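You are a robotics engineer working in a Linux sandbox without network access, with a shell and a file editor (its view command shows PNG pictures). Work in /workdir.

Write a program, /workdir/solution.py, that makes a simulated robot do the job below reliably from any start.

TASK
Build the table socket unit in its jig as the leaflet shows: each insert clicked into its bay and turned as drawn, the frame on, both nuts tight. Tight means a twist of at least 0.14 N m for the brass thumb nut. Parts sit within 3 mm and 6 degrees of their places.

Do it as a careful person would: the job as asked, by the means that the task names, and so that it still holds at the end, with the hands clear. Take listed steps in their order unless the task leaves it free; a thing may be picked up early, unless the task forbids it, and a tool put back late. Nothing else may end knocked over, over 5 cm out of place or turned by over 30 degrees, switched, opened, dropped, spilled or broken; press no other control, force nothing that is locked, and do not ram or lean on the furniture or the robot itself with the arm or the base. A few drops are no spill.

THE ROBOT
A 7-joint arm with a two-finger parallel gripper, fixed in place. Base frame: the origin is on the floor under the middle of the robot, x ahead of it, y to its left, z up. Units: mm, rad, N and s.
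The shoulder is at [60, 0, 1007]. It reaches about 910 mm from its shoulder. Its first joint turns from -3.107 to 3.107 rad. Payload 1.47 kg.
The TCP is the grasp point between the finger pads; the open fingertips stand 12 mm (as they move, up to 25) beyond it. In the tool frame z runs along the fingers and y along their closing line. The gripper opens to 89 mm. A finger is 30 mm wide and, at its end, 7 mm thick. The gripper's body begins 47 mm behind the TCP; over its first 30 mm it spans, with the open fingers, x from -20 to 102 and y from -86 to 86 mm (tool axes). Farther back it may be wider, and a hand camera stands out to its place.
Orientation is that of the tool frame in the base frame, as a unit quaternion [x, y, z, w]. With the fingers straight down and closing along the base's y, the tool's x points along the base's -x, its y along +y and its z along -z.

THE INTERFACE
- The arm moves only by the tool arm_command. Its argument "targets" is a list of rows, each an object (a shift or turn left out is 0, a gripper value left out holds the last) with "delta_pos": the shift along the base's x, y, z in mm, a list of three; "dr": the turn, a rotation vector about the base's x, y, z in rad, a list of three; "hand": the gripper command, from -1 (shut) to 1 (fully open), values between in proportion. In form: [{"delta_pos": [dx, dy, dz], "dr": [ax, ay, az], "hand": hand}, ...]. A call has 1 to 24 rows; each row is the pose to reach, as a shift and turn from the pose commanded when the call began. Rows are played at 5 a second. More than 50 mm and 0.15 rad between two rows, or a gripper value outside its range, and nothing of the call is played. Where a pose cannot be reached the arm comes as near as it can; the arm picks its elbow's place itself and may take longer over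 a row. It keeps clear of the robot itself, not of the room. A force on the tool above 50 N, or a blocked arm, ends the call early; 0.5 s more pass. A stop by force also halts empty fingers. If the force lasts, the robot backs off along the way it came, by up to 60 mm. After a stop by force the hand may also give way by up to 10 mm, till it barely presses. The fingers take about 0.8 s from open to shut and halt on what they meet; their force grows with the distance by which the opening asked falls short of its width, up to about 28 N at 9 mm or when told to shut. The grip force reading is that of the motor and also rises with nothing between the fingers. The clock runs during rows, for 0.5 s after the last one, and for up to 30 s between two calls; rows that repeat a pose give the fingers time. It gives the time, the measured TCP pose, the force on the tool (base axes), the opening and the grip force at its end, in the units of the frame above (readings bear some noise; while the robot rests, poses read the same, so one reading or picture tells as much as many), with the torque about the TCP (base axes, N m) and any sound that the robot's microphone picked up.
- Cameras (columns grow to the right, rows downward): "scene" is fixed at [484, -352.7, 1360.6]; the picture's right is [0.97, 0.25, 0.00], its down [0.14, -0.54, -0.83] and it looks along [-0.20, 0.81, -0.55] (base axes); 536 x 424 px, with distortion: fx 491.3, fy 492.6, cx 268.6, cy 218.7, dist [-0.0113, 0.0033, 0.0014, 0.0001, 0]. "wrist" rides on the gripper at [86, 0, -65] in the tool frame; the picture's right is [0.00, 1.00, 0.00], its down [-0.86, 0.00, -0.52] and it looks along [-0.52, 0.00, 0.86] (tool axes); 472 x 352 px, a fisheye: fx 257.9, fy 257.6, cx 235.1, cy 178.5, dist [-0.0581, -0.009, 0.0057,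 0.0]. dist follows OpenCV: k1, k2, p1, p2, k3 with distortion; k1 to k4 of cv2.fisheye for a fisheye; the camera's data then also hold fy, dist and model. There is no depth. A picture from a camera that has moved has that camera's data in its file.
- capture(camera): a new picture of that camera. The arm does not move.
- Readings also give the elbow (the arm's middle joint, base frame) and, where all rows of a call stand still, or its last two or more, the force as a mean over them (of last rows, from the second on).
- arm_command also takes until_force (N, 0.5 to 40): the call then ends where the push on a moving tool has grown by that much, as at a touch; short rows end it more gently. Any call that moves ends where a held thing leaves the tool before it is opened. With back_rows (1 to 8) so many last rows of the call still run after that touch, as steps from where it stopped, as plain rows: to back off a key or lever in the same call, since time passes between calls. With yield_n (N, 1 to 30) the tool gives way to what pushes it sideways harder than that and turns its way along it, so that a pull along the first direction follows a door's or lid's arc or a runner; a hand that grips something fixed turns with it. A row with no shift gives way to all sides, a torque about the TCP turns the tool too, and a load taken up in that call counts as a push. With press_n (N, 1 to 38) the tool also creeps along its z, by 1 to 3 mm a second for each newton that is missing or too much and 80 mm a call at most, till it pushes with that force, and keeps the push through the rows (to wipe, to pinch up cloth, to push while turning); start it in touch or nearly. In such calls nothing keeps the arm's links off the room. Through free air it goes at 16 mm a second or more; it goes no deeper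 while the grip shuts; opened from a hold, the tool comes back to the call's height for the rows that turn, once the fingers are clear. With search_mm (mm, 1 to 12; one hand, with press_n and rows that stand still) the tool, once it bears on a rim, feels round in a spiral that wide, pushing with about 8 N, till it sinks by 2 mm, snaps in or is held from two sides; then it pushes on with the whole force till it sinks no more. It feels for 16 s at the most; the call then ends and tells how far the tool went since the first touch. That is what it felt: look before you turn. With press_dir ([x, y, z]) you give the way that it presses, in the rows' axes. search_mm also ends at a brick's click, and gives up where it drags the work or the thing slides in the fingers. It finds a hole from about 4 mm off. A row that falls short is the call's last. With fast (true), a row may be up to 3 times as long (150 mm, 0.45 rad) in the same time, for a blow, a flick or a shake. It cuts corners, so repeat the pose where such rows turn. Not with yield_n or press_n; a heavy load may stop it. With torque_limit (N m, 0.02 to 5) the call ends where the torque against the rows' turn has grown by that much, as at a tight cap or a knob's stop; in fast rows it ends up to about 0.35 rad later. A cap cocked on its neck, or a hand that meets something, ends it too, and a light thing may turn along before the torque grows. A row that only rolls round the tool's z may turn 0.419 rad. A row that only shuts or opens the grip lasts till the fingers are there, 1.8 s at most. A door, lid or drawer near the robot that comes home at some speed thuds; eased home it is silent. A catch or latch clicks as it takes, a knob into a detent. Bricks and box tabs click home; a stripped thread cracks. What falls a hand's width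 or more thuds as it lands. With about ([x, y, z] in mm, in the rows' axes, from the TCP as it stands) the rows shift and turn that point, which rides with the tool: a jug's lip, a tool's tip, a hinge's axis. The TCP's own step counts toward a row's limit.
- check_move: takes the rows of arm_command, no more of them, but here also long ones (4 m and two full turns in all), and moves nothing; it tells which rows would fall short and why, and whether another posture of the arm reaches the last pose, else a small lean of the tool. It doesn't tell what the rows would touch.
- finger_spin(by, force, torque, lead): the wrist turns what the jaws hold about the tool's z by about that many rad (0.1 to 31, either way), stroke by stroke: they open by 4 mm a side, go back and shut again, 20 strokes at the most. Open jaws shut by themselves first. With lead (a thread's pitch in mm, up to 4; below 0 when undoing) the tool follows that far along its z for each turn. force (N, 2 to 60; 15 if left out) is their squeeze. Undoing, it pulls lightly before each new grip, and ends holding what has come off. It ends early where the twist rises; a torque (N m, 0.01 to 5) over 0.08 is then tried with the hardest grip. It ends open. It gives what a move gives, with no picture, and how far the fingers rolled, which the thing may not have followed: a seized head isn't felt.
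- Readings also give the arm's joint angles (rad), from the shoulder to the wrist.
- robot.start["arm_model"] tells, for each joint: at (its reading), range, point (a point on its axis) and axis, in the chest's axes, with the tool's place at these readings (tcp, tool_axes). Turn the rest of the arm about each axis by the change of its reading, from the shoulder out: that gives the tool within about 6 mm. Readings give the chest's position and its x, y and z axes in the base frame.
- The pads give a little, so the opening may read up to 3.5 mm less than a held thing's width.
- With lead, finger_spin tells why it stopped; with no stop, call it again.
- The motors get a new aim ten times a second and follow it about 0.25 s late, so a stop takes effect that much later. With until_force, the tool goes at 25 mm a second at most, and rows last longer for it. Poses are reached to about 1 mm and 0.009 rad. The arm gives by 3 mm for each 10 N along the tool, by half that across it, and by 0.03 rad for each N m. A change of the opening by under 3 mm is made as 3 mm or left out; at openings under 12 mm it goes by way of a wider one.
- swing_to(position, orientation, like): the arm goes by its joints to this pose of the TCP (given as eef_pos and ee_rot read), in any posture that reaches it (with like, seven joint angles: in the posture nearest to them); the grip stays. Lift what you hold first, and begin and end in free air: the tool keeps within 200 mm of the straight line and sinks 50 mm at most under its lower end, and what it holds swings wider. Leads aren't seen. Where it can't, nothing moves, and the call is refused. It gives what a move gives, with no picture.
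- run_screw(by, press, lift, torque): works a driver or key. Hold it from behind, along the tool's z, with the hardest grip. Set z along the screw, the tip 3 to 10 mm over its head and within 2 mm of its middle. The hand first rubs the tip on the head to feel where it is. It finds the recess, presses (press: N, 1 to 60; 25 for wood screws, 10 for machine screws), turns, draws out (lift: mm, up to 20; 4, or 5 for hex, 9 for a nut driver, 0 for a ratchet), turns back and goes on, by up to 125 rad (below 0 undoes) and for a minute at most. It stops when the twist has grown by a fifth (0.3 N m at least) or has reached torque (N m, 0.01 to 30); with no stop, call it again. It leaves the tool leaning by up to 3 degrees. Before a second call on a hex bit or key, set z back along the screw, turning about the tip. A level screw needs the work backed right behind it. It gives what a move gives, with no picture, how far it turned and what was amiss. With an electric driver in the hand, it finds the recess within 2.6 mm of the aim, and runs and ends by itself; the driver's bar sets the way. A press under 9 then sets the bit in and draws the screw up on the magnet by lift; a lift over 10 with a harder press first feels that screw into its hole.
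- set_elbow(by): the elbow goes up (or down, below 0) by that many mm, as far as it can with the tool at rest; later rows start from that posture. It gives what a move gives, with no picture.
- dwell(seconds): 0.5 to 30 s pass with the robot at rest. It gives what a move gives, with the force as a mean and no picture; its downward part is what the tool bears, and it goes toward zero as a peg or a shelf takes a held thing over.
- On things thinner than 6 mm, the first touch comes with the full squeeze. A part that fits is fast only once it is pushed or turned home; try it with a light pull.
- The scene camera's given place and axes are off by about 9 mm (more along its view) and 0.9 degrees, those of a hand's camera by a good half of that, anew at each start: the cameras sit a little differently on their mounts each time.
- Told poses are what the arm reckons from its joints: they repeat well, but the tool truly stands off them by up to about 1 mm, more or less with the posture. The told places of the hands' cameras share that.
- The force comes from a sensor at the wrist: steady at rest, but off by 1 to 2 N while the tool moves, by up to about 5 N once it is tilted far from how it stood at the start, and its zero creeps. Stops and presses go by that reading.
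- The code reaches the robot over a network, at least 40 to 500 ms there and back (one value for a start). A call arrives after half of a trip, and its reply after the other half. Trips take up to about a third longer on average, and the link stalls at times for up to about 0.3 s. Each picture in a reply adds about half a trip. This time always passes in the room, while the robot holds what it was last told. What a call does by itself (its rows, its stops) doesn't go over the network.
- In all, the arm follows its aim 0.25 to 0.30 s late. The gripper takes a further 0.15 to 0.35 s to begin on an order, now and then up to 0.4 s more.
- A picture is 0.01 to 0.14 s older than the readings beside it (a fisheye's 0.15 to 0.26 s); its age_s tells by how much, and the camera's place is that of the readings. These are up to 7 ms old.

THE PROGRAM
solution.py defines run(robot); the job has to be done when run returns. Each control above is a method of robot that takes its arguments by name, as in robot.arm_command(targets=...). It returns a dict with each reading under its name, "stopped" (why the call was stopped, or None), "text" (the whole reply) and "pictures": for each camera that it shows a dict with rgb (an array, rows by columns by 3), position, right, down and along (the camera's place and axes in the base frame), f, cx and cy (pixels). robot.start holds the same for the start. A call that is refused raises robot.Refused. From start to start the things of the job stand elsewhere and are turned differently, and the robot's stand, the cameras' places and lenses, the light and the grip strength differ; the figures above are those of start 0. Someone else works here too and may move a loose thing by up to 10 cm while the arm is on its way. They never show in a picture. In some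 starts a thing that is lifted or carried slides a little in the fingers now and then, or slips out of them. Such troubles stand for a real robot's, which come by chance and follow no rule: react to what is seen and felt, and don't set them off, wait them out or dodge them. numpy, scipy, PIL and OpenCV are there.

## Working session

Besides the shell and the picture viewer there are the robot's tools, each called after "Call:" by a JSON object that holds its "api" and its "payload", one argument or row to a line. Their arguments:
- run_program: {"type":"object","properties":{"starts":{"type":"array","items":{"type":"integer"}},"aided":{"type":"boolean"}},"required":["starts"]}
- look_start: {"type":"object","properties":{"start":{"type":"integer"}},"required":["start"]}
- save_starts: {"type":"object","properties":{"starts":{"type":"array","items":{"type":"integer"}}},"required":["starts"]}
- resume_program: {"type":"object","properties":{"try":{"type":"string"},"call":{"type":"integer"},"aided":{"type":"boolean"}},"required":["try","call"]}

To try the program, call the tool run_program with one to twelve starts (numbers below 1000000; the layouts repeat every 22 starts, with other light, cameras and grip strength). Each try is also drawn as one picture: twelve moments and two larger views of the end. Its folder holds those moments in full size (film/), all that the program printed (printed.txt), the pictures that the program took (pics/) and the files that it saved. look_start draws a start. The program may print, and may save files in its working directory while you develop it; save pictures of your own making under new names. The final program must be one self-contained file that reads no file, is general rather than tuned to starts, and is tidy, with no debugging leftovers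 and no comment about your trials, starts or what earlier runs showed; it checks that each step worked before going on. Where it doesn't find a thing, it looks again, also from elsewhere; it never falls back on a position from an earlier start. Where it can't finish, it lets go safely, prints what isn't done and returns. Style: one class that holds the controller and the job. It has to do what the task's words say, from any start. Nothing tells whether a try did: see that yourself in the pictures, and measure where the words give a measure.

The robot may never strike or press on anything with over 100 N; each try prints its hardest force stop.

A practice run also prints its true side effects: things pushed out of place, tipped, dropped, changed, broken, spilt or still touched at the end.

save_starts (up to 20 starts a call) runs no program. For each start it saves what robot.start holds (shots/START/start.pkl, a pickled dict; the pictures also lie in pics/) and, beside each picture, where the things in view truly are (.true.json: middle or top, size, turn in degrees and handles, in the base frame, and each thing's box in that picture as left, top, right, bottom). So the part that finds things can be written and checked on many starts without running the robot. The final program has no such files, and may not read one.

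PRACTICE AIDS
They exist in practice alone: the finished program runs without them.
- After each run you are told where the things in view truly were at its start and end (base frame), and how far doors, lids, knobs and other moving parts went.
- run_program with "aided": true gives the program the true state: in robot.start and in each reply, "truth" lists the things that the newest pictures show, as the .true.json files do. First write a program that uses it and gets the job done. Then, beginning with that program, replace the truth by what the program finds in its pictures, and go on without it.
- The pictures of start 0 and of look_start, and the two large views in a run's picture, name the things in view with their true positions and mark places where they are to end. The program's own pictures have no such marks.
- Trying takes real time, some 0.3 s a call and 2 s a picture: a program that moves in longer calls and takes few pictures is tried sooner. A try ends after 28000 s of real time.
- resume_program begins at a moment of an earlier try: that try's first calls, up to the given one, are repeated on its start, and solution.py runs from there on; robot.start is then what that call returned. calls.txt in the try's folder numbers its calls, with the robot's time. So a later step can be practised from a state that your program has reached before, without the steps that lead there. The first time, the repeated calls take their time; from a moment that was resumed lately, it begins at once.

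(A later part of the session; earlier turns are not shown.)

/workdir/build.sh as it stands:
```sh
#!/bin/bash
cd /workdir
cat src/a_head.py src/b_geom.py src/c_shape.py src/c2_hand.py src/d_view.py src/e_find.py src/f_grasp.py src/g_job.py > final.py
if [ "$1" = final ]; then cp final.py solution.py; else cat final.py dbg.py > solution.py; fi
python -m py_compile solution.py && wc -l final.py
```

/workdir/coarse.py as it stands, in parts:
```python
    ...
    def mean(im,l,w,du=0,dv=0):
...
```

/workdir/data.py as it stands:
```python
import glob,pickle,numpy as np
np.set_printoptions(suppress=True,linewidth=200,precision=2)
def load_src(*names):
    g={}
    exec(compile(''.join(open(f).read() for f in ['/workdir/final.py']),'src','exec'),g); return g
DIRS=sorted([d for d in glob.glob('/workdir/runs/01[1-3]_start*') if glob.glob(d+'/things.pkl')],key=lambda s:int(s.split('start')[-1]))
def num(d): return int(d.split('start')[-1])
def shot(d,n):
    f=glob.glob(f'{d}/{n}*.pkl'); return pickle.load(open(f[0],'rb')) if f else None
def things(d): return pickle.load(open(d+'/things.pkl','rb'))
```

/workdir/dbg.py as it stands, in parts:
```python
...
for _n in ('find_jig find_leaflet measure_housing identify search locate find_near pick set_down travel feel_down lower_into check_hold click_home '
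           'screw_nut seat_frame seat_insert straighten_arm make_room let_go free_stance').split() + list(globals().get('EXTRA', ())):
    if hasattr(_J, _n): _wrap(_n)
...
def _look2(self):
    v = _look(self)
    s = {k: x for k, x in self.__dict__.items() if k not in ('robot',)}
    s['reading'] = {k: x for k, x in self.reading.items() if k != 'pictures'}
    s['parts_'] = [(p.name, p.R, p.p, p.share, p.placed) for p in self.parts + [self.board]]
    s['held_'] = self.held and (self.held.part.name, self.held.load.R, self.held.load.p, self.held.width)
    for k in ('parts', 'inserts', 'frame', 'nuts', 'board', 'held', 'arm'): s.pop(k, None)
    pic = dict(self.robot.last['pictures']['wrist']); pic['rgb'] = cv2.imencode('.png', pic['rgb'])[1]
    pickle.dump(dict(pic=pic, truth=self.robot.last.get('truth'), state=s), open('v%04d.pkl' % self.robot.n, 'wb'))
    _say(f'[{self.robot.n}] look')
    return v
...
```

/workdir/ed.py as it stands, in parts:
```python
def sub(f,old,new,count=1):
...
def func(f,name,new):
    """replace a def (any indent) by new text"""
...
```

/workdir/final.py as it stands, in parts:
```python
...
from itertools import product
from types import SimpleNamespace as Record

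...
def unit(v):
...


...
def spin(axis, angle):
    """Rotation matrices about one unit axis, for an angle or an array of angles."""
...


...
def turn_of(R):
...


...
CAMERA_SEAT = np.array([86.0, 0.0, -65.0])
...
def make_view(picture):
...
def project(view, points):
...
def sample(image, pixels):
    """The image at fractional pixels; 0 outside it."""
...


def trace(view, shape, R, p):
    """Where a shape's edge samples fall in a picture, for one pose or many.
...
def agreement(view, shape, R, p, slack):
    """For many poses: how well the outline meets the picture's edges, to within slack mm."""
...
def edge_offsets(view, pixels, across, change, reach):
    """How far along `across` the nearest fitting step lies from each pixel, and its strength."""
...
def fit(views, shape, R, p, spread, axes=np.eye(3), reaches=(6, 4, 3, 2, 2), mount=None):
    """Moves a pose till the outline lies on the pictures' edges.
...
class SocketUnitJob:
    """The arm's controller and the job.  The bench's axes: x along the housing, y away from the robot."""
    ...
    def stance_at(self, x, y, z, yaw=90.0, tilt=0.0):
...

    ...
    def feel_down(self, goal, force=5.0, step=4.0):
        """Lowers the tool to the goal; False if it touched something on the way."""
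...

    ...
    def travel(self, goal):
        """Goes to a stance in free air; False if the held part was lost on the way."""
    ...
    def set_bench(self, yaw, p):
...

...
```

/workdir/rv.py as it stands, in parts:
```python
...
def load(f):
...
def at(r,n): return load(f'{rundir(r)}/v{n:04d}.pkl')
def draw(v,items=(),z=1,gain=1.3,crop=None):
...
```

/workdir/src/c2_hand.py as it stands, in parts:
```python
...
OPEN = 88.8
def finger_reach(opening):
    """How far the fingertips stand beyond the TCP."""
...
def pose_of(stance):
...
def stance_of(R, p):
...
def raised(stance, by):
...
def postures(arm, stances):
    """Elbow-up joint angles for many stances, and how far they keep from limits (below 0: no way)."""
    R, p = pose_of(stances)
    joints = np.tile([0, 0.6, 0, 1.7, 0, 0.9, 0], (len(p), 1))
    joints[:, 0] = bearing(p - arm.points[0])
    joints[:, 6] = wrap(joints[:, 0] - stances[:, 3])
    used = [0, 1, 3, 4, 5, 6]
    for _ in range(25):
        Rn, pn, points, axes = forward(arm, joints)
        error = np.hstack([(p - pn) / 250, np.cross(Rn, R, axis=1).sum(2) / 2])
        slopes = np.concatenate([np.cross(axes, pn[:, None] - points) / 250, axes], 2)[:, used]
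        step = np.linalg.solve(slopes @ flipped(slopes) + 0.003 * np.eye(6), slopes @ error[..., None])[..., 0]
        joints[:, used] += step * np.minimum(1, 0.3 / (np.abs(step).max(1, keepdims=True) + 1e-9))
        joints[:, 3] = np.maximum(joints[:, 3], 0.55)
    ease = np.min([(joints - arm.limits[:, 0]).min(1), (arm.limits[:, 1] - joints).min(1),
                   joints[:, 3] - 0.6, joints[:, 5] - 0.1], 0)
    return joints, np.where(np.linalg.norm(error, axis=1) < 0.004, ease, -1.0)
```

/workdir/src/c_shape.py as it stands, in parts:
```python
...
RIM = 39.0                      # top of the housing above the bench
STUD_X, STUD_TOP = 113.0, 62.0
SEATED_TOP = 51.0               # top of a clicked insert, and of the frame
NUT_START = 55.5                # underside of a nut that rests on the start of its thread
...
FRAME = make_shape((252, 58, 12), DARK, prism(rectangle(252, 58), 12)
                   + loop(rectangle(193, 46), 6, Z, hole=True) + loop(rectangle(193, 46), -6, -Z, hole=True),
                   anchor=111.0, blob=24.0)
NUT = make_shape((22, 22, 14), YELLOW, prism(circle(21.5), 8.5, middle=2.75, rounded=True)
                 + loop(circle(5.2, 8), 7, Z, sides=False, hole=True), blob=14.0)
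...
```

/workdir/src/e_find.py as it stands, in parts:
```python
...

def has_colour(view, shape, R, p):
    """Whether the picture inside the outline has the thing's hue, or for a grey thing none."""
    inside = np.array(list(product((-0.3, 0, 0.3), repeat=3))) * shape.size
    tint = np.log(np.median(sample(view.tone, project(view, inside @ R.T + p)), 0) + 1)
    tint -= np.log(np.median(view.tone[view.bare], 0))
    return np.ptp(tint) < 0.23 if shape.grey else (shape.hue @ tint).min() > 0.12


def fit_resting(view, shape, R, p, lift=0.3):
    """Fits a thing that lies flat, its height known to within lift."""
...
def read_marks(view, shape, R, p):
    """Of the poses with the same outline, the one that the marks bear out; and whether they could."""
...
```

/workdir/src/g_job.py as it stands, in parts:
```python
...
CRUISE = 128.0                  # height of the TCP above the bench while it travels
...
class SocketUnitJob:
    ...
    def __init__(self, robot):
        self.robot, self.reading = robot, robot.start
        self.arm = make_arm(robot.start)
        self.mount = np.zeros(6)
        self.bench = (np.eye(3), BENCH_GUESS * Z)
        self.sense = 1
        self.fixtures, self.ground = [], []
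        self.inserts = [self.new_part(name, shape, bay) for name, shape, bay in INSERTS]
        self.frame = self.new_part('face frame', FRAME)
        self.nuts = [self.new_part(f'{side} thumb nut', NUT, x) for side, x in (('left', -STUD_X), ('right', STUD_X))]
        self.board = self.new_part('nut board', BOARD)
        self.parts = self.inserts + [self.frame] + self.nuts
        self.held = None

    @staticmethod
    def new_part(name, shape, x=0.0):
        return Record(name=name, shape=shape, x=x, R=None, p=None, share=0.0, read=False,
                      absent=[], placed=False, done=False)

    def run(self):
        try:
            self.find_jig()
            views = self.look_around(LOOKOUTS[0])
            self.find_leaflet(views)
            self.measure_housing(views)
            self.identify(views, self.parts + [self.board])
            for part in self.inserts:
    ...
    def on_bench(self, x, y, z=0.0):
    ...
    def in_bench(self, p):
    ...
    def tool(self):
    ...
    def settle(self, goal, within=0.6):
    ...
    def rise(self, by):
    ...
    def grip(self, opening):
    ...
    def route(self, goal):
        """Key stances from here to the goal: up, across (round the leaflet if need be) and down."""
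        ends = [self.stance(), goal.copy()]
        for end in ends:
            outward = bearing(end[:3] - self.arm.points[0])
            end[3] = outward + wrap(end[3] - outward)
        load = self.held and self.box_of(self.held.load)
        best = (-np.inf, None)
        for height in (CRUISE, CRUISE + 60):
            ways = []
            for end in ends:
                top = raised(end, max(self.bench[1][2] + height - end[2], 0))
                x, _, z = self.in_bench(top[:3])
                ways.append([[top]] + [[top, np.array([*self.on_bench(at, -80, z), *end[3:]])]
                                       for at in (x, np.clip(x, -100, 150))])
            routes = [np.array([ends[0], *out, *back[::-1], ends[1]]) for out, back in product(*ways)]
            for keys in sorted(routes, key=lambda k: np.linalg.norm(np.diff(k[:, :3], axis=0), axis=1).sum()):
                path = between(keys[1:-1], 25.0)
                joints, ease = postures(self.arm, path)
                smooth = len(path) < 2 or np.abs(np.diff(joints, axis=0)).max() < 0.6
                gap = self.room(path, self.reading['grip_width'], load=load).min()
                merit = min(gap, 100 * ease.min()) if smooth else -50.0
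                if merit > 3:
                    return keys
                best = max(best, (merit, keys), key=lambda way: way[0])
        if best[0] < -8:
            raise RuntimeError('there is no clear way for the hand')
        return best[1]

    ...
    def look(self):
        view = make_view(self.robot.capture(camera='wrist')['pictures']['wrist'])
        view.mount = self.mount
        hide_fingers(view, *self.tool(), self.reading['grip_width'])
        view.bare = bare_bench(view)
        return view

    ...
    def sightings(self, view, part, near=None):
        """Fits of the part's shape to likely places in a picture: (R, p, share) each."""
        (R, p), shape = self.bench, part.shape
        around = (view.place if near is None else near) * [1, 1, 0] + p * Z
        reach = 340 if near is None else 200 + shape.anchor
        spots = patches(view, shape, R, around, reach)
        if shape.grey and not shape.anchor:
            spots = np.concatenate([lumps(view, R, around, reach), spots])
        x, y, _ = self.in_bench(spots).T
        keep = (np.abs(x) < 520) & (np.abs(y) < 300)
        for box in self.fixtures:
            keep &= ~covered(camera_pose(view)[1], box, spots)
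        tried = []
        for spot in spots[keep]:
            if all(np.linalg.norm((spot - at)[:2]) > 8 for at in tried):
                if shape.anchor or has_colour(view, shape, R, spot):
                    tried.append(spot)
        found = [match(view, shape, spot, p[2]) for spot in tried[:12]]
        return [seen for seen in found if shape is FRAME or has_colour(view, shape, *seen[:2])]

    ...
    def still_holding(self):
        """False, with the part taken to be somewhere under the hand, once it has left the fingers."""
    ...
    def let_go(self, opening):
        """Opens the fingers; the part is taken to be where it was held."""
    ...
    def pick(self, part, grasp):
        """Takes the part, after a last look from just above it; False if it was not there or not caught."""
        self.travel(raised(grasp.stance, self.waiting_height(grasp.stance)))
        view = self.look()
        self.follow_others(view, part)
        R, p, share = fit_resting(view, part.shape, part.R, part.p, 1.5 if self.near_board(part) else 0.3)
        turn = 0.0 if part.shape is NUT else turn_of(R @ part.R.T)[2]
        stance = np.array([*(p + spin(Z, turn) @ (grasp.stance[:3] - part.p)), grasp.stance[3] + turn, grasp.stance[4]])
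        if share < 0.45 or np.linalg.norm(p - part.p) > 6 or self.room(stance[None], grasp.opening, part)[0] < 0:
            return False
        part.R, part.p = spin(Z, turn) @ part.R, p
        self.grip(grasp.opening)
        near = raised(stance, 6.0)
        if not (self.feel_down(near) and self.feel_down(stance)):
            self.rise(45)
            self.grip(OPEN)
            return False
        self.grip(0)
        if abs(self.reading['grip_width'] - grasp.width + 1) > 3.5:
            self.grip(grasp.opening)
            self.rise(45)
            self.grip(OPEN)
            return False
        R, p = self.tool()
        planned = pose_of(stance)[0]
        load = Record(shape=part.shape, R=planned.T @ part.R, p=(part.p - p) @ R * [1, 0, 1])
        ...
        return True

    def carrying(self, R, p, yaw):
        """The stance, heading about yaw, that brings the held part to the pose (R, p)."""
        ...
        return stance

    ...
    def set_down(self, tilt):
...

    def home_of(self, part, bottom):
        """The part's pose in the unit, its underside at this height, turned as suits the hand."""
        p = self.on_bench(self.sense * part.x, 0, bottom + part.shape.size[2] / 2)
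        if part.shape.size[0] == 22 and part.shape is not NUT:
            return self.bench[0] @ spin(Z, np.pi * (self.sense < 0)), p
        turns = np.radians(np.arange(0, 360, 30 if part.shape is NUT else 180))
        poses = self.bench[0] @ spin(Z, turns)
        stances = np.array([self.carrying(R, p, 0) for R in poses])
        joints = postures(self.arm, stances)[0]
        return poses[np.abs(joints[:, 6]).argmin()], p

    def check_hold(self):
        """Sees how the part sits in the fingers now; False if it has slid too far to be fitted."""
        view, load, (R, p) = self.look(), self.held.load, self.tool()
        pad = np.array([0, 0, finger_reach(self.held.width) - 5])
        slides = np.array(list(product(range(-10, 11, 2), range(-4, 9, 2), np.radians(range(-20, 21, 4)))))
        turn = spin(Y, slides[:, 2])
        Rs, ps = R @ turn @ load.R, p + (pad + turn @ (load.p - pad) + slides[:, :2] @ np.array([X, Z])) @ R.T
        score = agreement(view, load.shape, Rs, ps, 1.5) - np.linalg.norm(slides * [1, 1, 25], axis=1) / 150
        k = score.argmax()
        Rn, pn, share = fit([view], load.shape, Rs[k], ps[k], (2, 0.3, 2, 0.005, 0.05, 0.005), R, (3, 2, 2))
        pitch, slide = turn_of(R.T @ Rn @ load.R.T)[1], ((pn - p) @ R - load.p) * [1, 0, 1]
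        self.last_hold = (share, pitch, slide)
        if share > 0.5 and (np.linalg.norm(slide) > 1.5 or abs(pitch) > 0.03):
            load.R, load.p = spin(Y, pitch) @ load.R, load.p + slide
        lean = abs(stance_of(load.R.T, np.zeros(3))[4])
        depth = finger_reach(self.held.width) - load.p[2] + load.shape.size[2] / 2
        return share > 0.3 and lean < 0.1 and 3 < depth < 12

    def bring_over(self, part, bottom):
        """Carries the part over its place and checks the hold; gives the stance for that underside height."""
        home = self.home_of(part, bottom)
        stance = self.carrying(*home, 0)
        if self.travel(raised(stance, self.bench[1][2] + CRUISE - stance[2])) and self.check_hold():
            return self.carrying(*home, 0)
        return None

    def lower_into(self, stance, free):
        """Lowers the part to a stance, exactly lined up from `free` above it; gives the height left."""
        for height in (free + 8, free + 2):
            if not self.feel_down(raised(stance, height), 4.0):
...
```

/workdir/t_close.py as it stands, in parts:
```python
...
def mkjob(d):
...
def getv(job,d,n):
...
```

View /workdir/tmp/v.png

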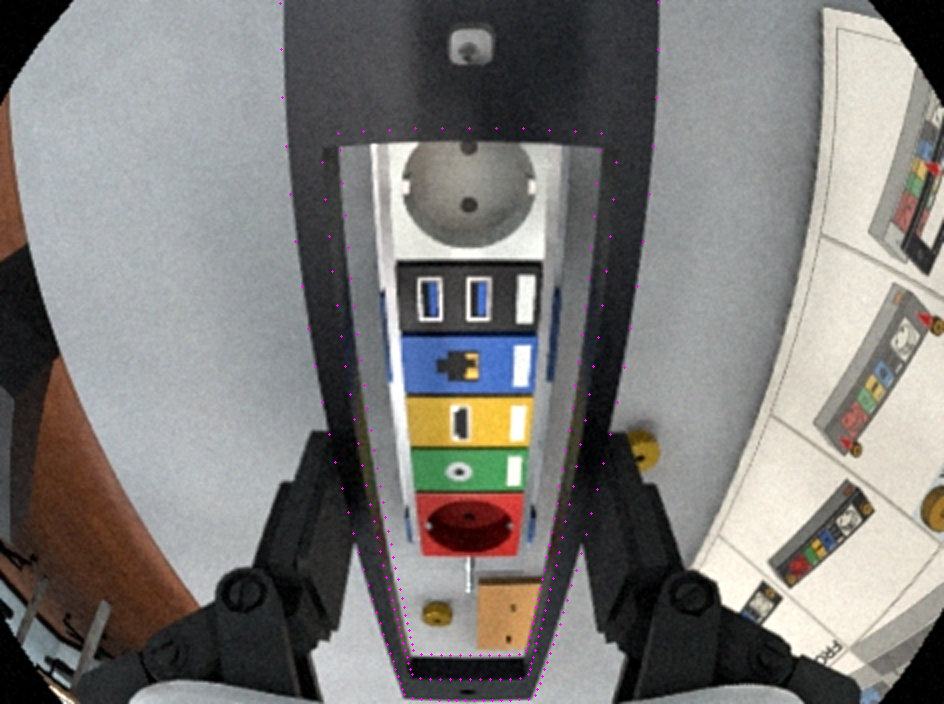

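```bash
cd /workdir && cat > t_edge.py <<'E'
from t_close import *
import collections
def resid(v,sh,R,p,reach=4):
    px,ac,s,ch=trace(v,sh,R,p); miss,st=edge_offsets(v,px,ac,ch,reach)
    pts=sh.outline[:,0]@R.T+p; inw=sh.outline[:,4]@R.T
    k=((project(v,pts+inw)-px)*ac).sum(1)
    return miss/np.where(abs(k)>0.3,k,np.nan),s&(st>0.06)
S=collections.defaultdict(list)
for d in DIRS:
    T=things(d); job=mkjob(d)
    for n in ('p_face_frame','s1'):
        v=getv(job,d,n)
        if v is None: continue
        out=job.sightings(v,job.frame,np.array(T['face frame']['centre']))
        if not out: continue
        R,p,s=max(out,key=lambda o:o[2])
        if s<0.8: continue
        m,ok=resid(v,FRAME,R,p); o=FRAME.outline[:,0]; px,ac,s_,ch=trace(v,FRAME,R,p)
        for key,sel in (('outer end',abs(o[:,0])>125.9),('outer side',abs(o[:,1])>28.9),('win end',abs(abs(o[:,0])-96.5)<0.01),('win side',abs(abs(o[:,1])-23)<0.01)):
            for z in (6,-6):
              for b in (0,1):
                q=sel&ok&(o[:,2]==z)&(ch.any(1)==b)
                if q.sum()>3: S[n[0],key,z,b].append(np.nanmedian(m[q]))
for k in sorted(S): print(k,len(S[k]),np.nanmean(S[k]).round(2),np.nanstd(S[k]).round(2))
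E
python t_edge.py 2>/dev/null; cat > t_hold.py <<'E'
from rv import *
import sys,re
for d in sorted(glob.glob('runs/'+sys.argv[1])):
    log=open(d+'/log.txt').read(); out=[]; last=None
    for n in re.findall(r'\[(\d+) t\d+\] check_hold',log):
        job,v,tr=load(f'{d}/v{int(n):04d}.pkl'); L=job.held.load; R,p=job.tool(); name=job.held.part.name
        if name==last: continue
        last=name
        T=[t for t in tr if (t['name']+' x').split()[1]==name.split()[1] and (name.split()[1]!='mains' or t['name']==name)]
        t=min(T,key=lambda t:np.linalg.norm(np.array(t['centre'])-p)); e=(np.array(t['centre'])-p)@R-L.p
        Rn,pn,s=fit([v],L.shape,R@L.R,p+R@L.p,(2,1,0.05,0.003,0.003,0.01),R,(5,3,2,2))
        out.append(f"{name[:3]} {e[0]:.1f},{e[2]:.1f}|{((pn-p)@R-L.p)[0]:.1f}")
    print(d[5:],'  '.join(out))
E
python t_hold.py '01[34]*'
```

```text
('p', 'outer end', 6, 1) 15 0.46 0.4
('p', 'outer side', -6, 1) 6 0.14 0.03
('p', 'outer side', 6, 0) 6 -0.08 0.04
('p', 'outer side', 6, 1) 15 0.1 0.08
('p', 'win end', -6, 1) 15 0.54 0.38
('p', 'win end', 6, 0) 15 -0.88 0.34
('p', 'win end', 6, 1) 1 -1.34 0.0
('p', 'win side', -6, 1) 15 0.72 0.52
('p', 'win side', 6, 0) 15 -0.77 0.66
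('p', 'win side', 6, 1) 6 0.2 0.04
('s', 'outer end', -6, 1) 1 -0.02 0.0
('s', 'outer end', 6, 0) 1 -0.38 0.0
('s', 'outer end', 6, 1) 14 0.08 0.2
('s', 'outer side', -6, 1) 11 0.08 0.1
('s', 'outer side', 6, 0) 11 -1.06 0.61
('s', 'outer side', 6, 1) 15 -0.06 0.09
('s', 'win end', -6, 1) 14 -0.41 0.47
('s', 'win end', 6, 0) 14 -2.07 1.35
('s', 'win end', 6, 1) 4 -0.6 0.19
('s', 'win side', -6, 1) 15 0.48 0.26
('s', 'win side', 6, 0) 15 -1.84 0.77
('s', 'win side', 6, 1) 13 -0.06 0.19
013_start6 red 0.9,-0.1|-0.0  whi 0.5,-0.4|0.1  blu -0.2,-0.0|-0.7
014_start0 red 0.9,-0.2|-0.4  whi -1.2,0.2|-1.9  blu -1.3,-0.3|-2.4  bla 0.8,-0.4|-0.1  gre -1.1,-0.7|-2.1  yel 2.2,-0.9|-0.3  fac -0.6,-0.1|-0.1  lef 0.0,0.4|-0.9  rig -0.5,-0.3|-0.6
014_start1 red 0.1,2.4|0.8  whi 0.1,0.1|1.1  blu 0.8,0.3|-0.0  bla 1.0,-0.3|-0.7
014_start2 red 0.2,0.2|0.4  whi -0.2,-0.7|0.7  blu -1.2,-0.6|-2.1  bla -1.0,0.3|-0.7  gre -0.4,0.8|-0.3  yel -1.4,0.3|-0.8  fac -0.0,-0.2|0.5  lef -1.5,0.8|0.1  rig -1.3,0.9|-0.3
014_start6 red -1.0,-1.1|-1.7  whi 0.3,-0.5|-0.5  blu -0.3,-1.3|-0.0
```

```bash
cd /workdir && sed -i 's/rectangle(193, 46)/rectangle(191.5, 46)/g' src/c_shape.py && ./build.sh && cat > t_pre.py <<'E'
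from rv import *
import sys,re
for d in sorted(glob.glob('runs/'+sys.argv[1])):
    log=open(d+'/log.txt').read(); looks=[int(x) for x in re.findall(r'\[(\d+)\] look',log)]; seen=set()
    for n,name in re.findall(r'\[(\d+) t\d+\] pick (\w+) fit',log):
        if name in seen: continue
        seen.add(name)
        k=max(x for x in looks if x<int(n)); job,v,tr=load(f'{d}/v{k:04d}.pkl'); part=job.by[name]; R,p=job.tool()
        Rn,pn,s=fit_resting(v,part.shape,part.R,part.p)
        R2,p2,s2=fit_resting(v,part.shape,Rn,pn)
        t=min(tr,key=lambda t:np.linalg.norm(np.array(t['centre'])-pn))
        k2=min(x for x in looks if x>int(n)); j2,v2,tr2=load(f'{d}/v{k2:04d}.pkl')
        print(d[5:],name,k,'cam moved',((v.place-p)@R-CAMERA_SEAT).round(2),'truth-fit',((np.array(t['centre'])-pn)@R).round(1),'fit-prev',((pn-part.p)@R).round(1),'refit',((p2-pn)@R).round(1)[0],round(s,2),'| inhand moved',((v2.place-j2.tool()[1])@j2.tool()[0]-CAMERA_SEAT).round(2))
E
python t_pre.py '014_start0'; python -c "
import pickle;s=pickle.load(open('runs/014_start0/v0137.pkl','rb'));print({k:v for k,v in s['pic'].items() if k!='rgb'})"
```

```text
1344 final.py
014_start0 red 33 cam moved [-0.58  0.72  0.37] truth-fit [ 1.5 -0.4 -0.5] fit-prev [-0.3 -0.2  0.3] refit -0.1 0.96 | inhand moved [-0.75 -0.6   0.58]
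014_start0 white 62 cam moved [1.46 0.94 0.44] truth-fit [-0.8 -1.6 -0.4] fit-prev [0.3 0.5 0.4] refit -0.2 0.98 | inhand moved [-0.5  -0.46  0.39]
014_start0 blue 130 cam moved [1.4  0.44 0.59] truth-fit [-1.4 -0.5 -0.2] fit-prev [ 0.1 -0.  -0. ] refit 0.0 0.96 | inhand moved [-0.47  1.09 -0.12]
014_start0 black 209 cam moved [-0.36  0.96  0.02] truth-fit [ 0.2 -1.   0. ] fit-prev [ 0.1 -0.1 -0. ] refit 0.0 0.98 | inhand moved [-0.82  0.91  0.19]
014_start0 green 369 cam moved [ 1.69 -0.08  0.24] truth-fit [-1.1 -0.1 -1.1] fit-prev [-0.2 -0.9 -0.1] refit 0.1 0.95 | inhand moved [-0.21  0.96  0.24]
014_start0 yellow 422 cam moved [-0.62  0.92  0.23] truth-fit [ 2.  -0.4 -1.6] fit-prev [-0.8 -0.8 -0.2] refit 0.1 0.94 | inhand moved [-0.35  0.91  0.55]
014_start0 face 451 cam moved [1.25 0.47 0.08] truth-fit [-0.2 -0.3  0.2] fit-prev [-0.5 -0.5 -0.4] refit -0.0 0.88 | inhand moved [-0.46 -0.36  0.56]
014_start0 left 472 cam moved [0.01 1.24 0.31] truth-fit [-0.3 -1.2 -0. ] fit-prev [ 0.8  0.5 -0. ] refit 0.0 0.86 | inhand moved [-0.58  0.85  0.32]
014_start0 right 495 cam moved [0.34 1.22 0.53] truth-fit [ 0.2 -1.1 -0. ] fit-prev [0.6 0.1 0. ] refit -0.0 0.91 | inhand moved [0.09 1.54 0.36]
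{'position': array([416.6, 559.3, 932.9]), 'right': array([ 7.052e-01, -7.090e-01,  6.000e-04]), 'down': array([-0.6067, -0.603 ,  0.518 ]), 'along': array([-0.367 , -0.3656, -0.8554]), 'f': 257.9, 'cx': 235.1, 'cy': 178.5, 'fy': 257.6, 'dist': array([-0.0581, -0.009 ,  0.0057,  0.    ]), 'model': 'fisheye', 'age_s': 0.213}
```

```bash
cd /workdir && cat final.py > solution.py && cat >> solution.py <<'E'
np.set_printoptions(suppress=True, linewidth=220, precision=2)
CAMR=np.array([[0,1,0],[-0.8557,0,-0.5175],[-0.5175,0,0.8557]]).T
def run(robot):
    job=SocketUnitJob(robot); job.set_bench(-np.pi/4,np.array([364,491,740.]))
    for i,s in enumerate([(0,-130,200,90),(-200,-100,80,30),(200,-130,80,150),(100,-130,80,-30),(100,-130,74,-30)]):
        g=job.stance_at(*s)
        job.travel(g) if i<4 else job.feel_down(g)
        R,p=job.tool(); print('goal miss',(p-g[:3])@R,job.reading['clock'])
        for k in range(3):
            r=robot.capture(camera='wrist'); pic=r['pictures']['wrist']; A=np.array([pic['right'],pic['down'],pic['along']]).T
            if i==0 and k==0: print(r.keys())
            print('  cam',(pic['position']-p)@R-CAMERA_SEAT,np.degrees(turn_of(R.T@A@CAMR.T)),r.get('clock'),end=' ')
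            if 'eef_pos' in r: print('tool',(np.array(r['eef_pos'])-p)@R,np.degrees(turn_of(R.T@Rotation.from_quat(r['ee_rot']).as_matrix())),end=' ')
            r=robot.dwell(seconds=0.5); print('dwell',(np.array(r['eef_pos'])-p)@R,np.degrees(turn_of(R.T@Rotation.from_quat(r['ee_rot']).as_matrix())))
        job.reading=r
E
```

```text
(no output)
```

Call:
{"api": "run_program", "payload": {
  "starts": [0],
  "aided": true
}}

```text
start 0: the program ran to its end; ended at 46 s after 38 calls; force stops 0; side effects: none; picture: runs/015_start0/film.png
truly, at the start (base frame, mm): face frame middle [317.0, 392.0, 746.0], turned -51.0 degrees; white mains insert middle [381.0, 590.0, 756.0], turned -27.0 degrees; black charging insert middle [433.0, 212.0, 751.0], turned 129.0 degrees; blue network insert middle [145.0, 591.0, 751.0], turned 77.0 degrees; yellow video insert middle [107.0, 484.0, 751.0], turned 145.0 degrees; green audio insert middle [243.0, 669.0, 751.0], turned -10.0 degrees; red mains insert middle [618.0, 213.0, 756.0], turned 65.0 degrees; brass thumb nut middle [473.0, 504.0, 747.0], turned 134.0 degrees; brass thumb nut middle [511.0, 310.0, 747.0], turned -140.0 degrees; socket housing middle [364.0, 491.0, 773.0], turned -45.0 degrees
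truly, at the end (base frame, mm): face frame middle [317.0, 392.0, 746.0], turned -51.0 degrees; white mains insert middle [381.0, 590.0, 756.0], turned -27.0 degrees; black charging insert middle [433.0, 212.0, 751.0], turned 129.0 degrees; blue network insert middle [146.0, 665.0, 751.0], turned 55.0 degrees; yellow video insert middle [107.0, 484.0, 751.0], turned 145.0 degrees; red mains insert middle [618.0, 213.0, 756.0], turned 65.0 degrees; brass thumb nut middle [473.0, 504.0, 747.0], turned 134.0 degrees; brass thumb nut middle [511.0, 310.0, 747.0], turned -140.0 degrees; socket housing middle [364.0, 491.0, 773.0], turned -45.0 degrees; nut board middle [559.0, 339.0, 747.0], turned -45.0 degrees; leaflet middle [573.0, 639.0, 873.0], turned -44.0 degrees
goal miss [0.03 0.   0.  ] 5.8
dict_keys(['stopped', 'text', 'taken', 'truth', 'pictures'])
  cam [-0.25  0.78  0.55] [-0.02 -0.02  0.06] None dwell [0.07 0.07 0.1 ] [0. 0. 0.]
  cam [-0.25  0.78  0.55] [-0.02 -0.02  0.06] None dwell [0.07 0.07 0.1 ] [0. 0. 0.]
  cam [-0.18  0.85  0.55] [-0.02 -0.02  0.06] None dwell [-0.  -0.   0.1] [0. 0. 0.]
goal miss [-0.13  0.15  0.6 ] 13.3
  cam [0.9  1.08 0.56] [0.05 0.04 0.03] None dwell [-0.  -0.  -0.2] [0. 0. 0.]
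  cam [0.87 0.98 0.26] [0.07 0.03 0.02] None dwell [-0.1   0.03 -0.2 ] [0. 0. 0.]
  cam [0.87 0.98 0.26] [0.07 0.03 0.02] None dwell [-0.1   0.03 -0.1 ] [0. 0. 0.]
goal miss [-0.12 -0.14 -0.3 ] 24.0
  cam [-0.68 -0.02  0.04] [-0.05 -0.01  0.08] None dwell [ 0.  -0.  -0.2] [0. 0. 0.]
  cam [-0.68 -0.02 -0.16] [-0.07 -0.01  0.08] None dwell [ 0.  -0.  -0.2] [0. 0. 0.]
  cam [-0.68 -0.02 -0.06] [-0.06 -0.01  0.08] None dwell [ 0.  -0.  -0.2] [0. 0. 0.]
goal miss [-0.3   0.22 -0.1 ] 36.4
  cam [ 1.41 -0.06  0.39] [ 0.08 -0.03  0.01] None dwell [-0.  -0.  -0.1] [ 0.09 -0.07  0.  ]
  cam [ 1.41 -0.06  0.29] [ 0.09 -0.04  0.01] None dwell [ 0.1   0.03 -0.1 ] [0. 0. 0.]
  cam [ 1.51 -0.04  0.29] [ 0.09 -0.04  0.02] None dwell [ 0.1   0.03 -0.1 ] [0. 0. 0.]
goal miss [-0.1  -0.14  0.7 ] 41.7
  cam [ 1.48 -0.    0.25] [0.03 0.04 0.11] None dwell [-0.  -0.  -0.1] [0. 0. 0.]
  cam [ 1.48 -0.    0.15] [0.03 0.03 0.11] None dwell [-0.  -0.  -0.1] [0. 0. 0.]
  cam [ 1.48 -0.    0.25] [0.03 0.04 0.11] None dwell [-0.  -0.  -0.1] [0. 0. 0.]
```

```bash
cd /workdir && python - <<'E'
from rv import *
ims=[]
for r,n,name in (('014_start1',310,'black'),('014_start2',356,'green'),('014_start1',286,'green')):
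    job,v,tr=at(r,n); part=job.by[name]
    out=job.sightings(v,part,part.p)+[fit_resting(v,part.shape,part.R,part.p)]
    print([(job.in_bench(p).round(1),round(s,2)) for R,p,s in out],[job.in_bench(np.array(t['centre'])) for t in tr if name in t['name']])
    R,p,s=out[-1]
    ims.append(draw(v,[(part.shape,R,p,(255,0,255))],z=3,gain=1.6,crop=(160,110,310,260)) if n!=286 else cv2.resize(draw(v,[(part.shape,R,p,(255,0,255))]),(600,450)))
cv2.imwrite('tmp/v.png',np.hstack(ims))
E
```

```text
[(array([-114. , -147.5,   16. ]), 0.55), (array([-77.5, 157.5,  11. ]), 0.24), (array([-220.2,   18.7,   16. ]), 0.97)] [array([-219.45,   19.27,   15.56])]
[(array([ 163.4, -100.3,   16.1]), 0.39)] [array([ 154.65, -101.57,   15.39])]
[(array([-6. , 98.6, 11. ]), 0.35)] [array([-5.34, 99.54, 10.56])]
```

View /workdir/tmp/v.png

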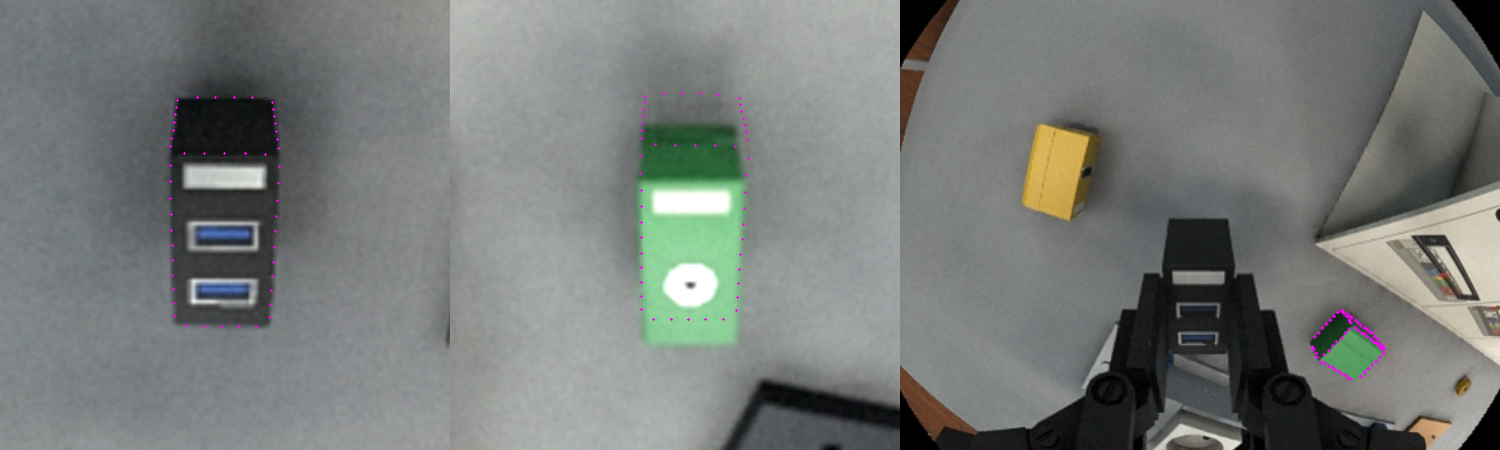

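```bash
cd /workdir && python - <<'E'
from ed import *
func('e_find.py','has_colour','''
def has_colour(view, shape, R, p):
    """Whether enough of the picture inside the outline has the thing's hue, or for a grey thing none."""
    inside = np.array(list(product((-0.4, -0.2, 0, 0.2, 0.4), repeat=3))) * shape.size
    tint = np.log((sample(view.tone, project(view, inside @ R.T + p)) + 1) / np.median(view.tone[view.bare], 0))
    if shape.grey:
        return np.mean(np.ptp(tint, axis=1) < 0.23) > 0.6
    return np.mean((tint @ shape.hue.T).min(1) > 0.13) > 0.25
''')
sub('c2_hand.py','''joints[:, 3] - 0.6, joints[:, 5] - 0.1], 0)''','''joints[:, 3] - 0.6, 1.8 - np.abs(joints[:, 4]), joints[:, 5] - 0.1], 0)''')
G='g_job.py'
sub(G,"if shape.grey and not shape.anchor:","if not shape.anchor:")
sub(G,'''        self.mount = np.zeros(6)
''','''        self.mount = np.zeros(6)
        camera = make_view(robot.start['pictures']['wrist'])
        self.seat = (camera.place - self.tool()[1]) @ camera.axes
''')
sub(G,'''        view.mount = self.mount
''','''        view.place, view.mount = self.tool()[1] + view.axes @ self.seat, self.mount
''')
func(G,'box_of','''
    @staticmethod
    def box_of(part):
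        return part.R, part.p, part.shape.size / 2
''')
sub(G,'''        for height in (CRUISE, CRUISE + 60):
            ways = []
            for end in ends:
                top = raised(end, max(self.bench[1][2] + height - end[2], 0))
                x, _, z = self.in_bench(top[:3])
                ways.append([[top]] + [[top, np.array([*self.on_bench(at, -80, z), *end[3:]])]
                                       for at in (x, np.clip(x, -100, 150))])
''','''        for height, slant in product((CRUISE, CRUISE + 60), (1, 0)):
            ways = []
            for end in ends:
                top = raised(end, max(self.bench[1][2] + height - end[2], 0))
                x, y, z = self.in_bench(top[:3])
                ways.append([[top, np.array([*self.on_bench(*by, z), end[3], slant * end[4]])]
                             for by in ((x, y), (x, -80), (np.clip(x, -100, 150), -80))])
''')
sub(G,'''        part.R, part.p = spin(Z, turn) @ part.R, p
        self.grip(grasp.opening)''','''        part.R, part.p = spin(Z, turn) @ part.R, p
        if grasp.purpose == 'fit' and part in self.inserts:
            if np.trace(read_marks(view, part.shape, part.R, p)[0].T @ part.R) < (-2 if part.shape.hollow else 2):
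                return False
        self.grip(grasp.opening)''')
E
sed -n '/    def home_of/,$p' src/g_job.py > /dev/null; python - <<'E'
s=open('/workdir/src/g_job.py').read()
i=s.index("    def home_of(")
s=s[:i]+'''    def home_of(self, part, bottom):
        """The part's pose in the unit, its underside at this height, turned as suits the hand."""
        p = self.on_bench(self.sense * part.x, 0, bottom + part.shape.size[2] / 2)
        if part in self.inserts and not part.shape.hollow:
            return self.bench[0] @ spin(Z, np.pi * (self.sense < 0)), p
        poses = self.bench[0] @ spin(Z, np.radians(np.arange(0, 360, 90 if part.shape is NUT else 180)))
        joints = postures(self.arm, np.array([self.carrying(R, p) for R in poses]))[0]
        return poses[np.abs(joints[:, 6]).argmin()], p

    def check_hold(self):
        """Looks whether the frame or nut still sits in the fingers as it was taken."""
        view, load, (R, p) = self.look(), self.held.load, self.tool()
        slides = np.arange(-4, 11)[:, None] * R[:, 2]
        k = agreement(view, load.shape, R @ load.R, p + R @ load.p + slides, 1.0).argmax()
        spread = (3, 0.5, 3, 0.005, 0.03, 0.005) if load.shape is FRAME else (0.2, 0.7, 2, 0.005, 0.005, 0.005)
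        Rn, pn, share = fit([view], load.shape, R @ load.R, p + R @ load.p + slides[k], spread, R, (5, 3, 2, 2))
        pitch, slide = turn_of(R.T @ Rn @ load.R.T)[1], ((pn - p) @ R - load.p) * [1, 0, 1]
        self.last_hold = (share, pitch, slide)
        if np.linalg.norm(slide) < 2.5 and abs(pitch) < 0.02:
            return share > 0.3
        if share > 0.45:
            load.R, load.p = spin(Y, pitch) @ load.R, load.p + slide
        return False

    def lower_into(self, stance, depth, force):
        """Lowers the part from just above the stance to `depth` under it; gives how far under it got."""
        if self.feel_down(raised(stance, 11.0)) and self.feel_down(raised(stance, 4.0)):
            self.settle(raised(stance, 3.0), 0.45)
            self.feel_down(raised(stance, -depth), force, 1.5)
        return stance[2] - self.stance()[2]

    def feel_in(self, part, bottom, depth, enough, force):
        """Carries the part to its place and lowers it from where its underside is at `bottom`.

        Where it bears on a rim before it is `enough` down, it is tried again round about.
        """
        stance = self.carrying(*self.home_of(part, bottom))
        if not self.travel(raised(stance, self.bench[1][2] + CRUISE - stance[2])):
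            return False
        for x, y in ((0, 0), (0, 0), (1.3, 0), (-1.3, 0), (0, 1.3), (0, -1.3), (1.5, 1.5), (-1.5, -1.5)):
            if part not in self.inserts and not self.check_hold():
                break
            reached = self.lower_into(stance + [*(self.bench[0] @ [x, y, 0]), 0, 0], depth, force)
            if not self.still_holding():
                return False
            if reached > enough:
                return True
            self.rise(max(reached, 0) + 12)
        return False

    def mark_placed(self, part, bottom):
        part.R, part.p = self.bench[0], self.on_bench(self.sense * part.x, 0, bottom + part.shape.size[2] / 2)
        part.placed = True

    def over_unit(self, x, z, yaw):
        """The stance that has the fingertips, as they stand, at this place along the unit."""
        return np.array([*self.on_bench(x, 0, z + finger_reach(self.reading['grip_width'])), yaw, 0])

    def touch(self, x, z, yaw, force):
        """Feels for a top that should be at height z; gives how far it stands proud."""
        level = self.over_unit(x, z, yaw)
        self.feel_down(raised(level, 5.0), force)
        if not self.reading['stopped']:
            self.feel_down(raised(level, -4.0), force, 1.5)
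        return self.stance()[2] - level[2]

    def seat_insert(self, part):
        lowest = (RIM if part.shape.hollow else SEATED_TOP) + 1.5
        fingertips = RIM + 16 - (finger_reach(self.held.width) - self.held.load.p[2])
        if not self.feel_in(part, RIM, min(fingertips - lowest, 15.0), 6.3, 7.0):
            return False
        yaw = self.stance()[3]
        self.let_go(self.held.width + 8)
        self.mark_placed(part, SEATED_TOP - 32)
        self.rise(20)
        self.click_home(part, yaw)
        self.rise(30)
        self.grip(OPEN)
        return True

    def click_home(self, part, yaw):
        """Pushes on the insert's face with the fingertips till it clicks."""
        self.grip(31 if part.shape.hollow else 0)
        seated, clicked = self.over_unit(self.sense * part.x, SEATED_TOP, yaw), False
        for force in (30, 36, 38):
            self.settle(raised(seated, 14.0), 1.0)
            self.feel_down(seated, 5.0, 2.0)
            self.reading = self.robot.arm_command(targets=[dict(delta_pos=[0, 0, 0])] * 12, press_n=force, yield_n=3)
            clicked, proud = clicked or 'snap' in self.reading['text'], self.stance()[2] - seated[2]
            self.rise(10)
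            if clicked and proud < 2 or force == 38 and proud < 0.5:
                return
        raise RuntimeError(f'the {part.name} does not click home')

    def seat_frame(self, part):
        depth = STUD_TOP - RIM + 1
        if not self.feel_in(part, STUD_TOP, depth, depth - 8, 5.0):
            return False
        self.let_go(self.held.width + 12)
        self.mark_placed(part, RIM)
        self.rise(45)
        self.grip(0)
        yaw = self.stance_at(0, 0, 0)[3]
        for x in (-97, 97):
            self.travel(self.over_unit(x, SEATED_TOP + 30, yaw))
            if self.touch(x, SEATED_TOP, yaw, 8.0) > 2.0:
                raise RuntimeError('the frame does not lie flat')
            self.rise(30)
        self.grip(OPEN)
        return True

    def screw_nut(self, nut):
        depth = STUD_TOP - NUT_START + 0.7
        if not self.feel_in(nut, STUD_TOP, depth, 3.2, 5.0):
            return False
        self.held = None
        self.mark_placed(nut, SEATED_TOP)
        for _ in range(6):
            self.reading = self.robot.finger_spin(by=25, force=15, torque=0.2, lead=0.8)
            if 'rose to the torque' in self.reading['text']:
                break
        else:
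            raise RuntimeError(f'the {nut.name} does not get tight')
        self.rise(25)
        self.grip(0)
        yaw = self.stance()[3]
        if self.touch(self.sense * nut.x, SEATED_TOP + 14, yaw, 4.0) > 2.0:
            raise RuntimeError(f'the {nut.name} is not down on the frame')
        self.rise(30)
        self.grip(OPEN)
        return True

    def stand_clear(self):
        try:
            if self.held:
                self.set_down(stance_of(self.held.load.R.T, np.zeros(3))[4])
        except (RuntimeError, self.robot.Refused):
            self.feel_down(raised(self.stance(), -CRUISE), 3.0)
            self.grip(self.reading['grip_width'] + 14)
        self.rise(max(self.bench[1][2] + 170 - self.stance()[2], 0))


def run(robot):
    SocketUnitJob(robot).run()
'''
open('/workdir/src/g_job.py','w').write(s)
from ed import *
func('g_job.py','carrying','''
    def carrying(self, R, p):
        """The stance that brings the held part to the pose (R, p)."""
        stance = stance_of(R @ self.held.load.R.T, p)
        stance[:3] -= pose_of(stance)[0] @ self.held.load.p
        return stance
''')
sub('g_job.py',"from types import SimpleNamespace as Record","") if False else None
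E
grep -n "in self.inserts" src/g_job.py | head; sed -i "s/'screw_nut seat_frame/'touch screw_nut seat_frame/; s/    pic = dict(self.robot.last\['pictures'\]\['wrist'\]);/    pic = dict(self.robot.last['pictures']['wrist'], position=v.place);/" dbg.py; ./build.sh; python - <<'E'
from rv import *
for r,n,name in (('014_start1',310,'black'),('014_start2',356,'green')):
    job,v,tr=at(r,n); part=job.by[name]
    out=job.sightings(v,part,part.p)
    print([(job.in_bench(p).round(1),round(s,2)) for R,p,s in out])
E
```

```text
42:            for part in self.inserts:
465:        if grasp.purpose == 'fit' and part in self.inserts:
596:        if part in self.inserts and not part.shape.hollow:
633:            if part not in self.inserts and not self.check_hold():
1356 final.py
[(array([-220.2,   18.8,   16. ]), 0.97), (array([-220.2,   18.8,   16. ]), 0.97), (array([-220.2,   18.8,   16. ]), 0.97), (array([-114. , -147.5,   16. ]), 0.55), (array([-77.5, 157.5,  11. ]), 0.24)]
[(array([ 155.3, -102.3,   16. ]), 0.86)]
```

```bash
cd /workdir && python - <<'E'
from ed import *
sub('g_job.py','''            if np.trace(read_marks(view, part.shape, part.R, p)[0].T @ part.R) < (-2 if part.shape.hollow else 2):
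                return False
''','''            _, same_way, same_face = np.diag(read_marks(view, part.shape, part.R, p)[0].T @ part.R)
            if min(same_face, abs(same_way) if part.shape.hollow else same_way) < 0.9:
                return False
''')
E
./build.sh
```

```text
1357 final.py
```

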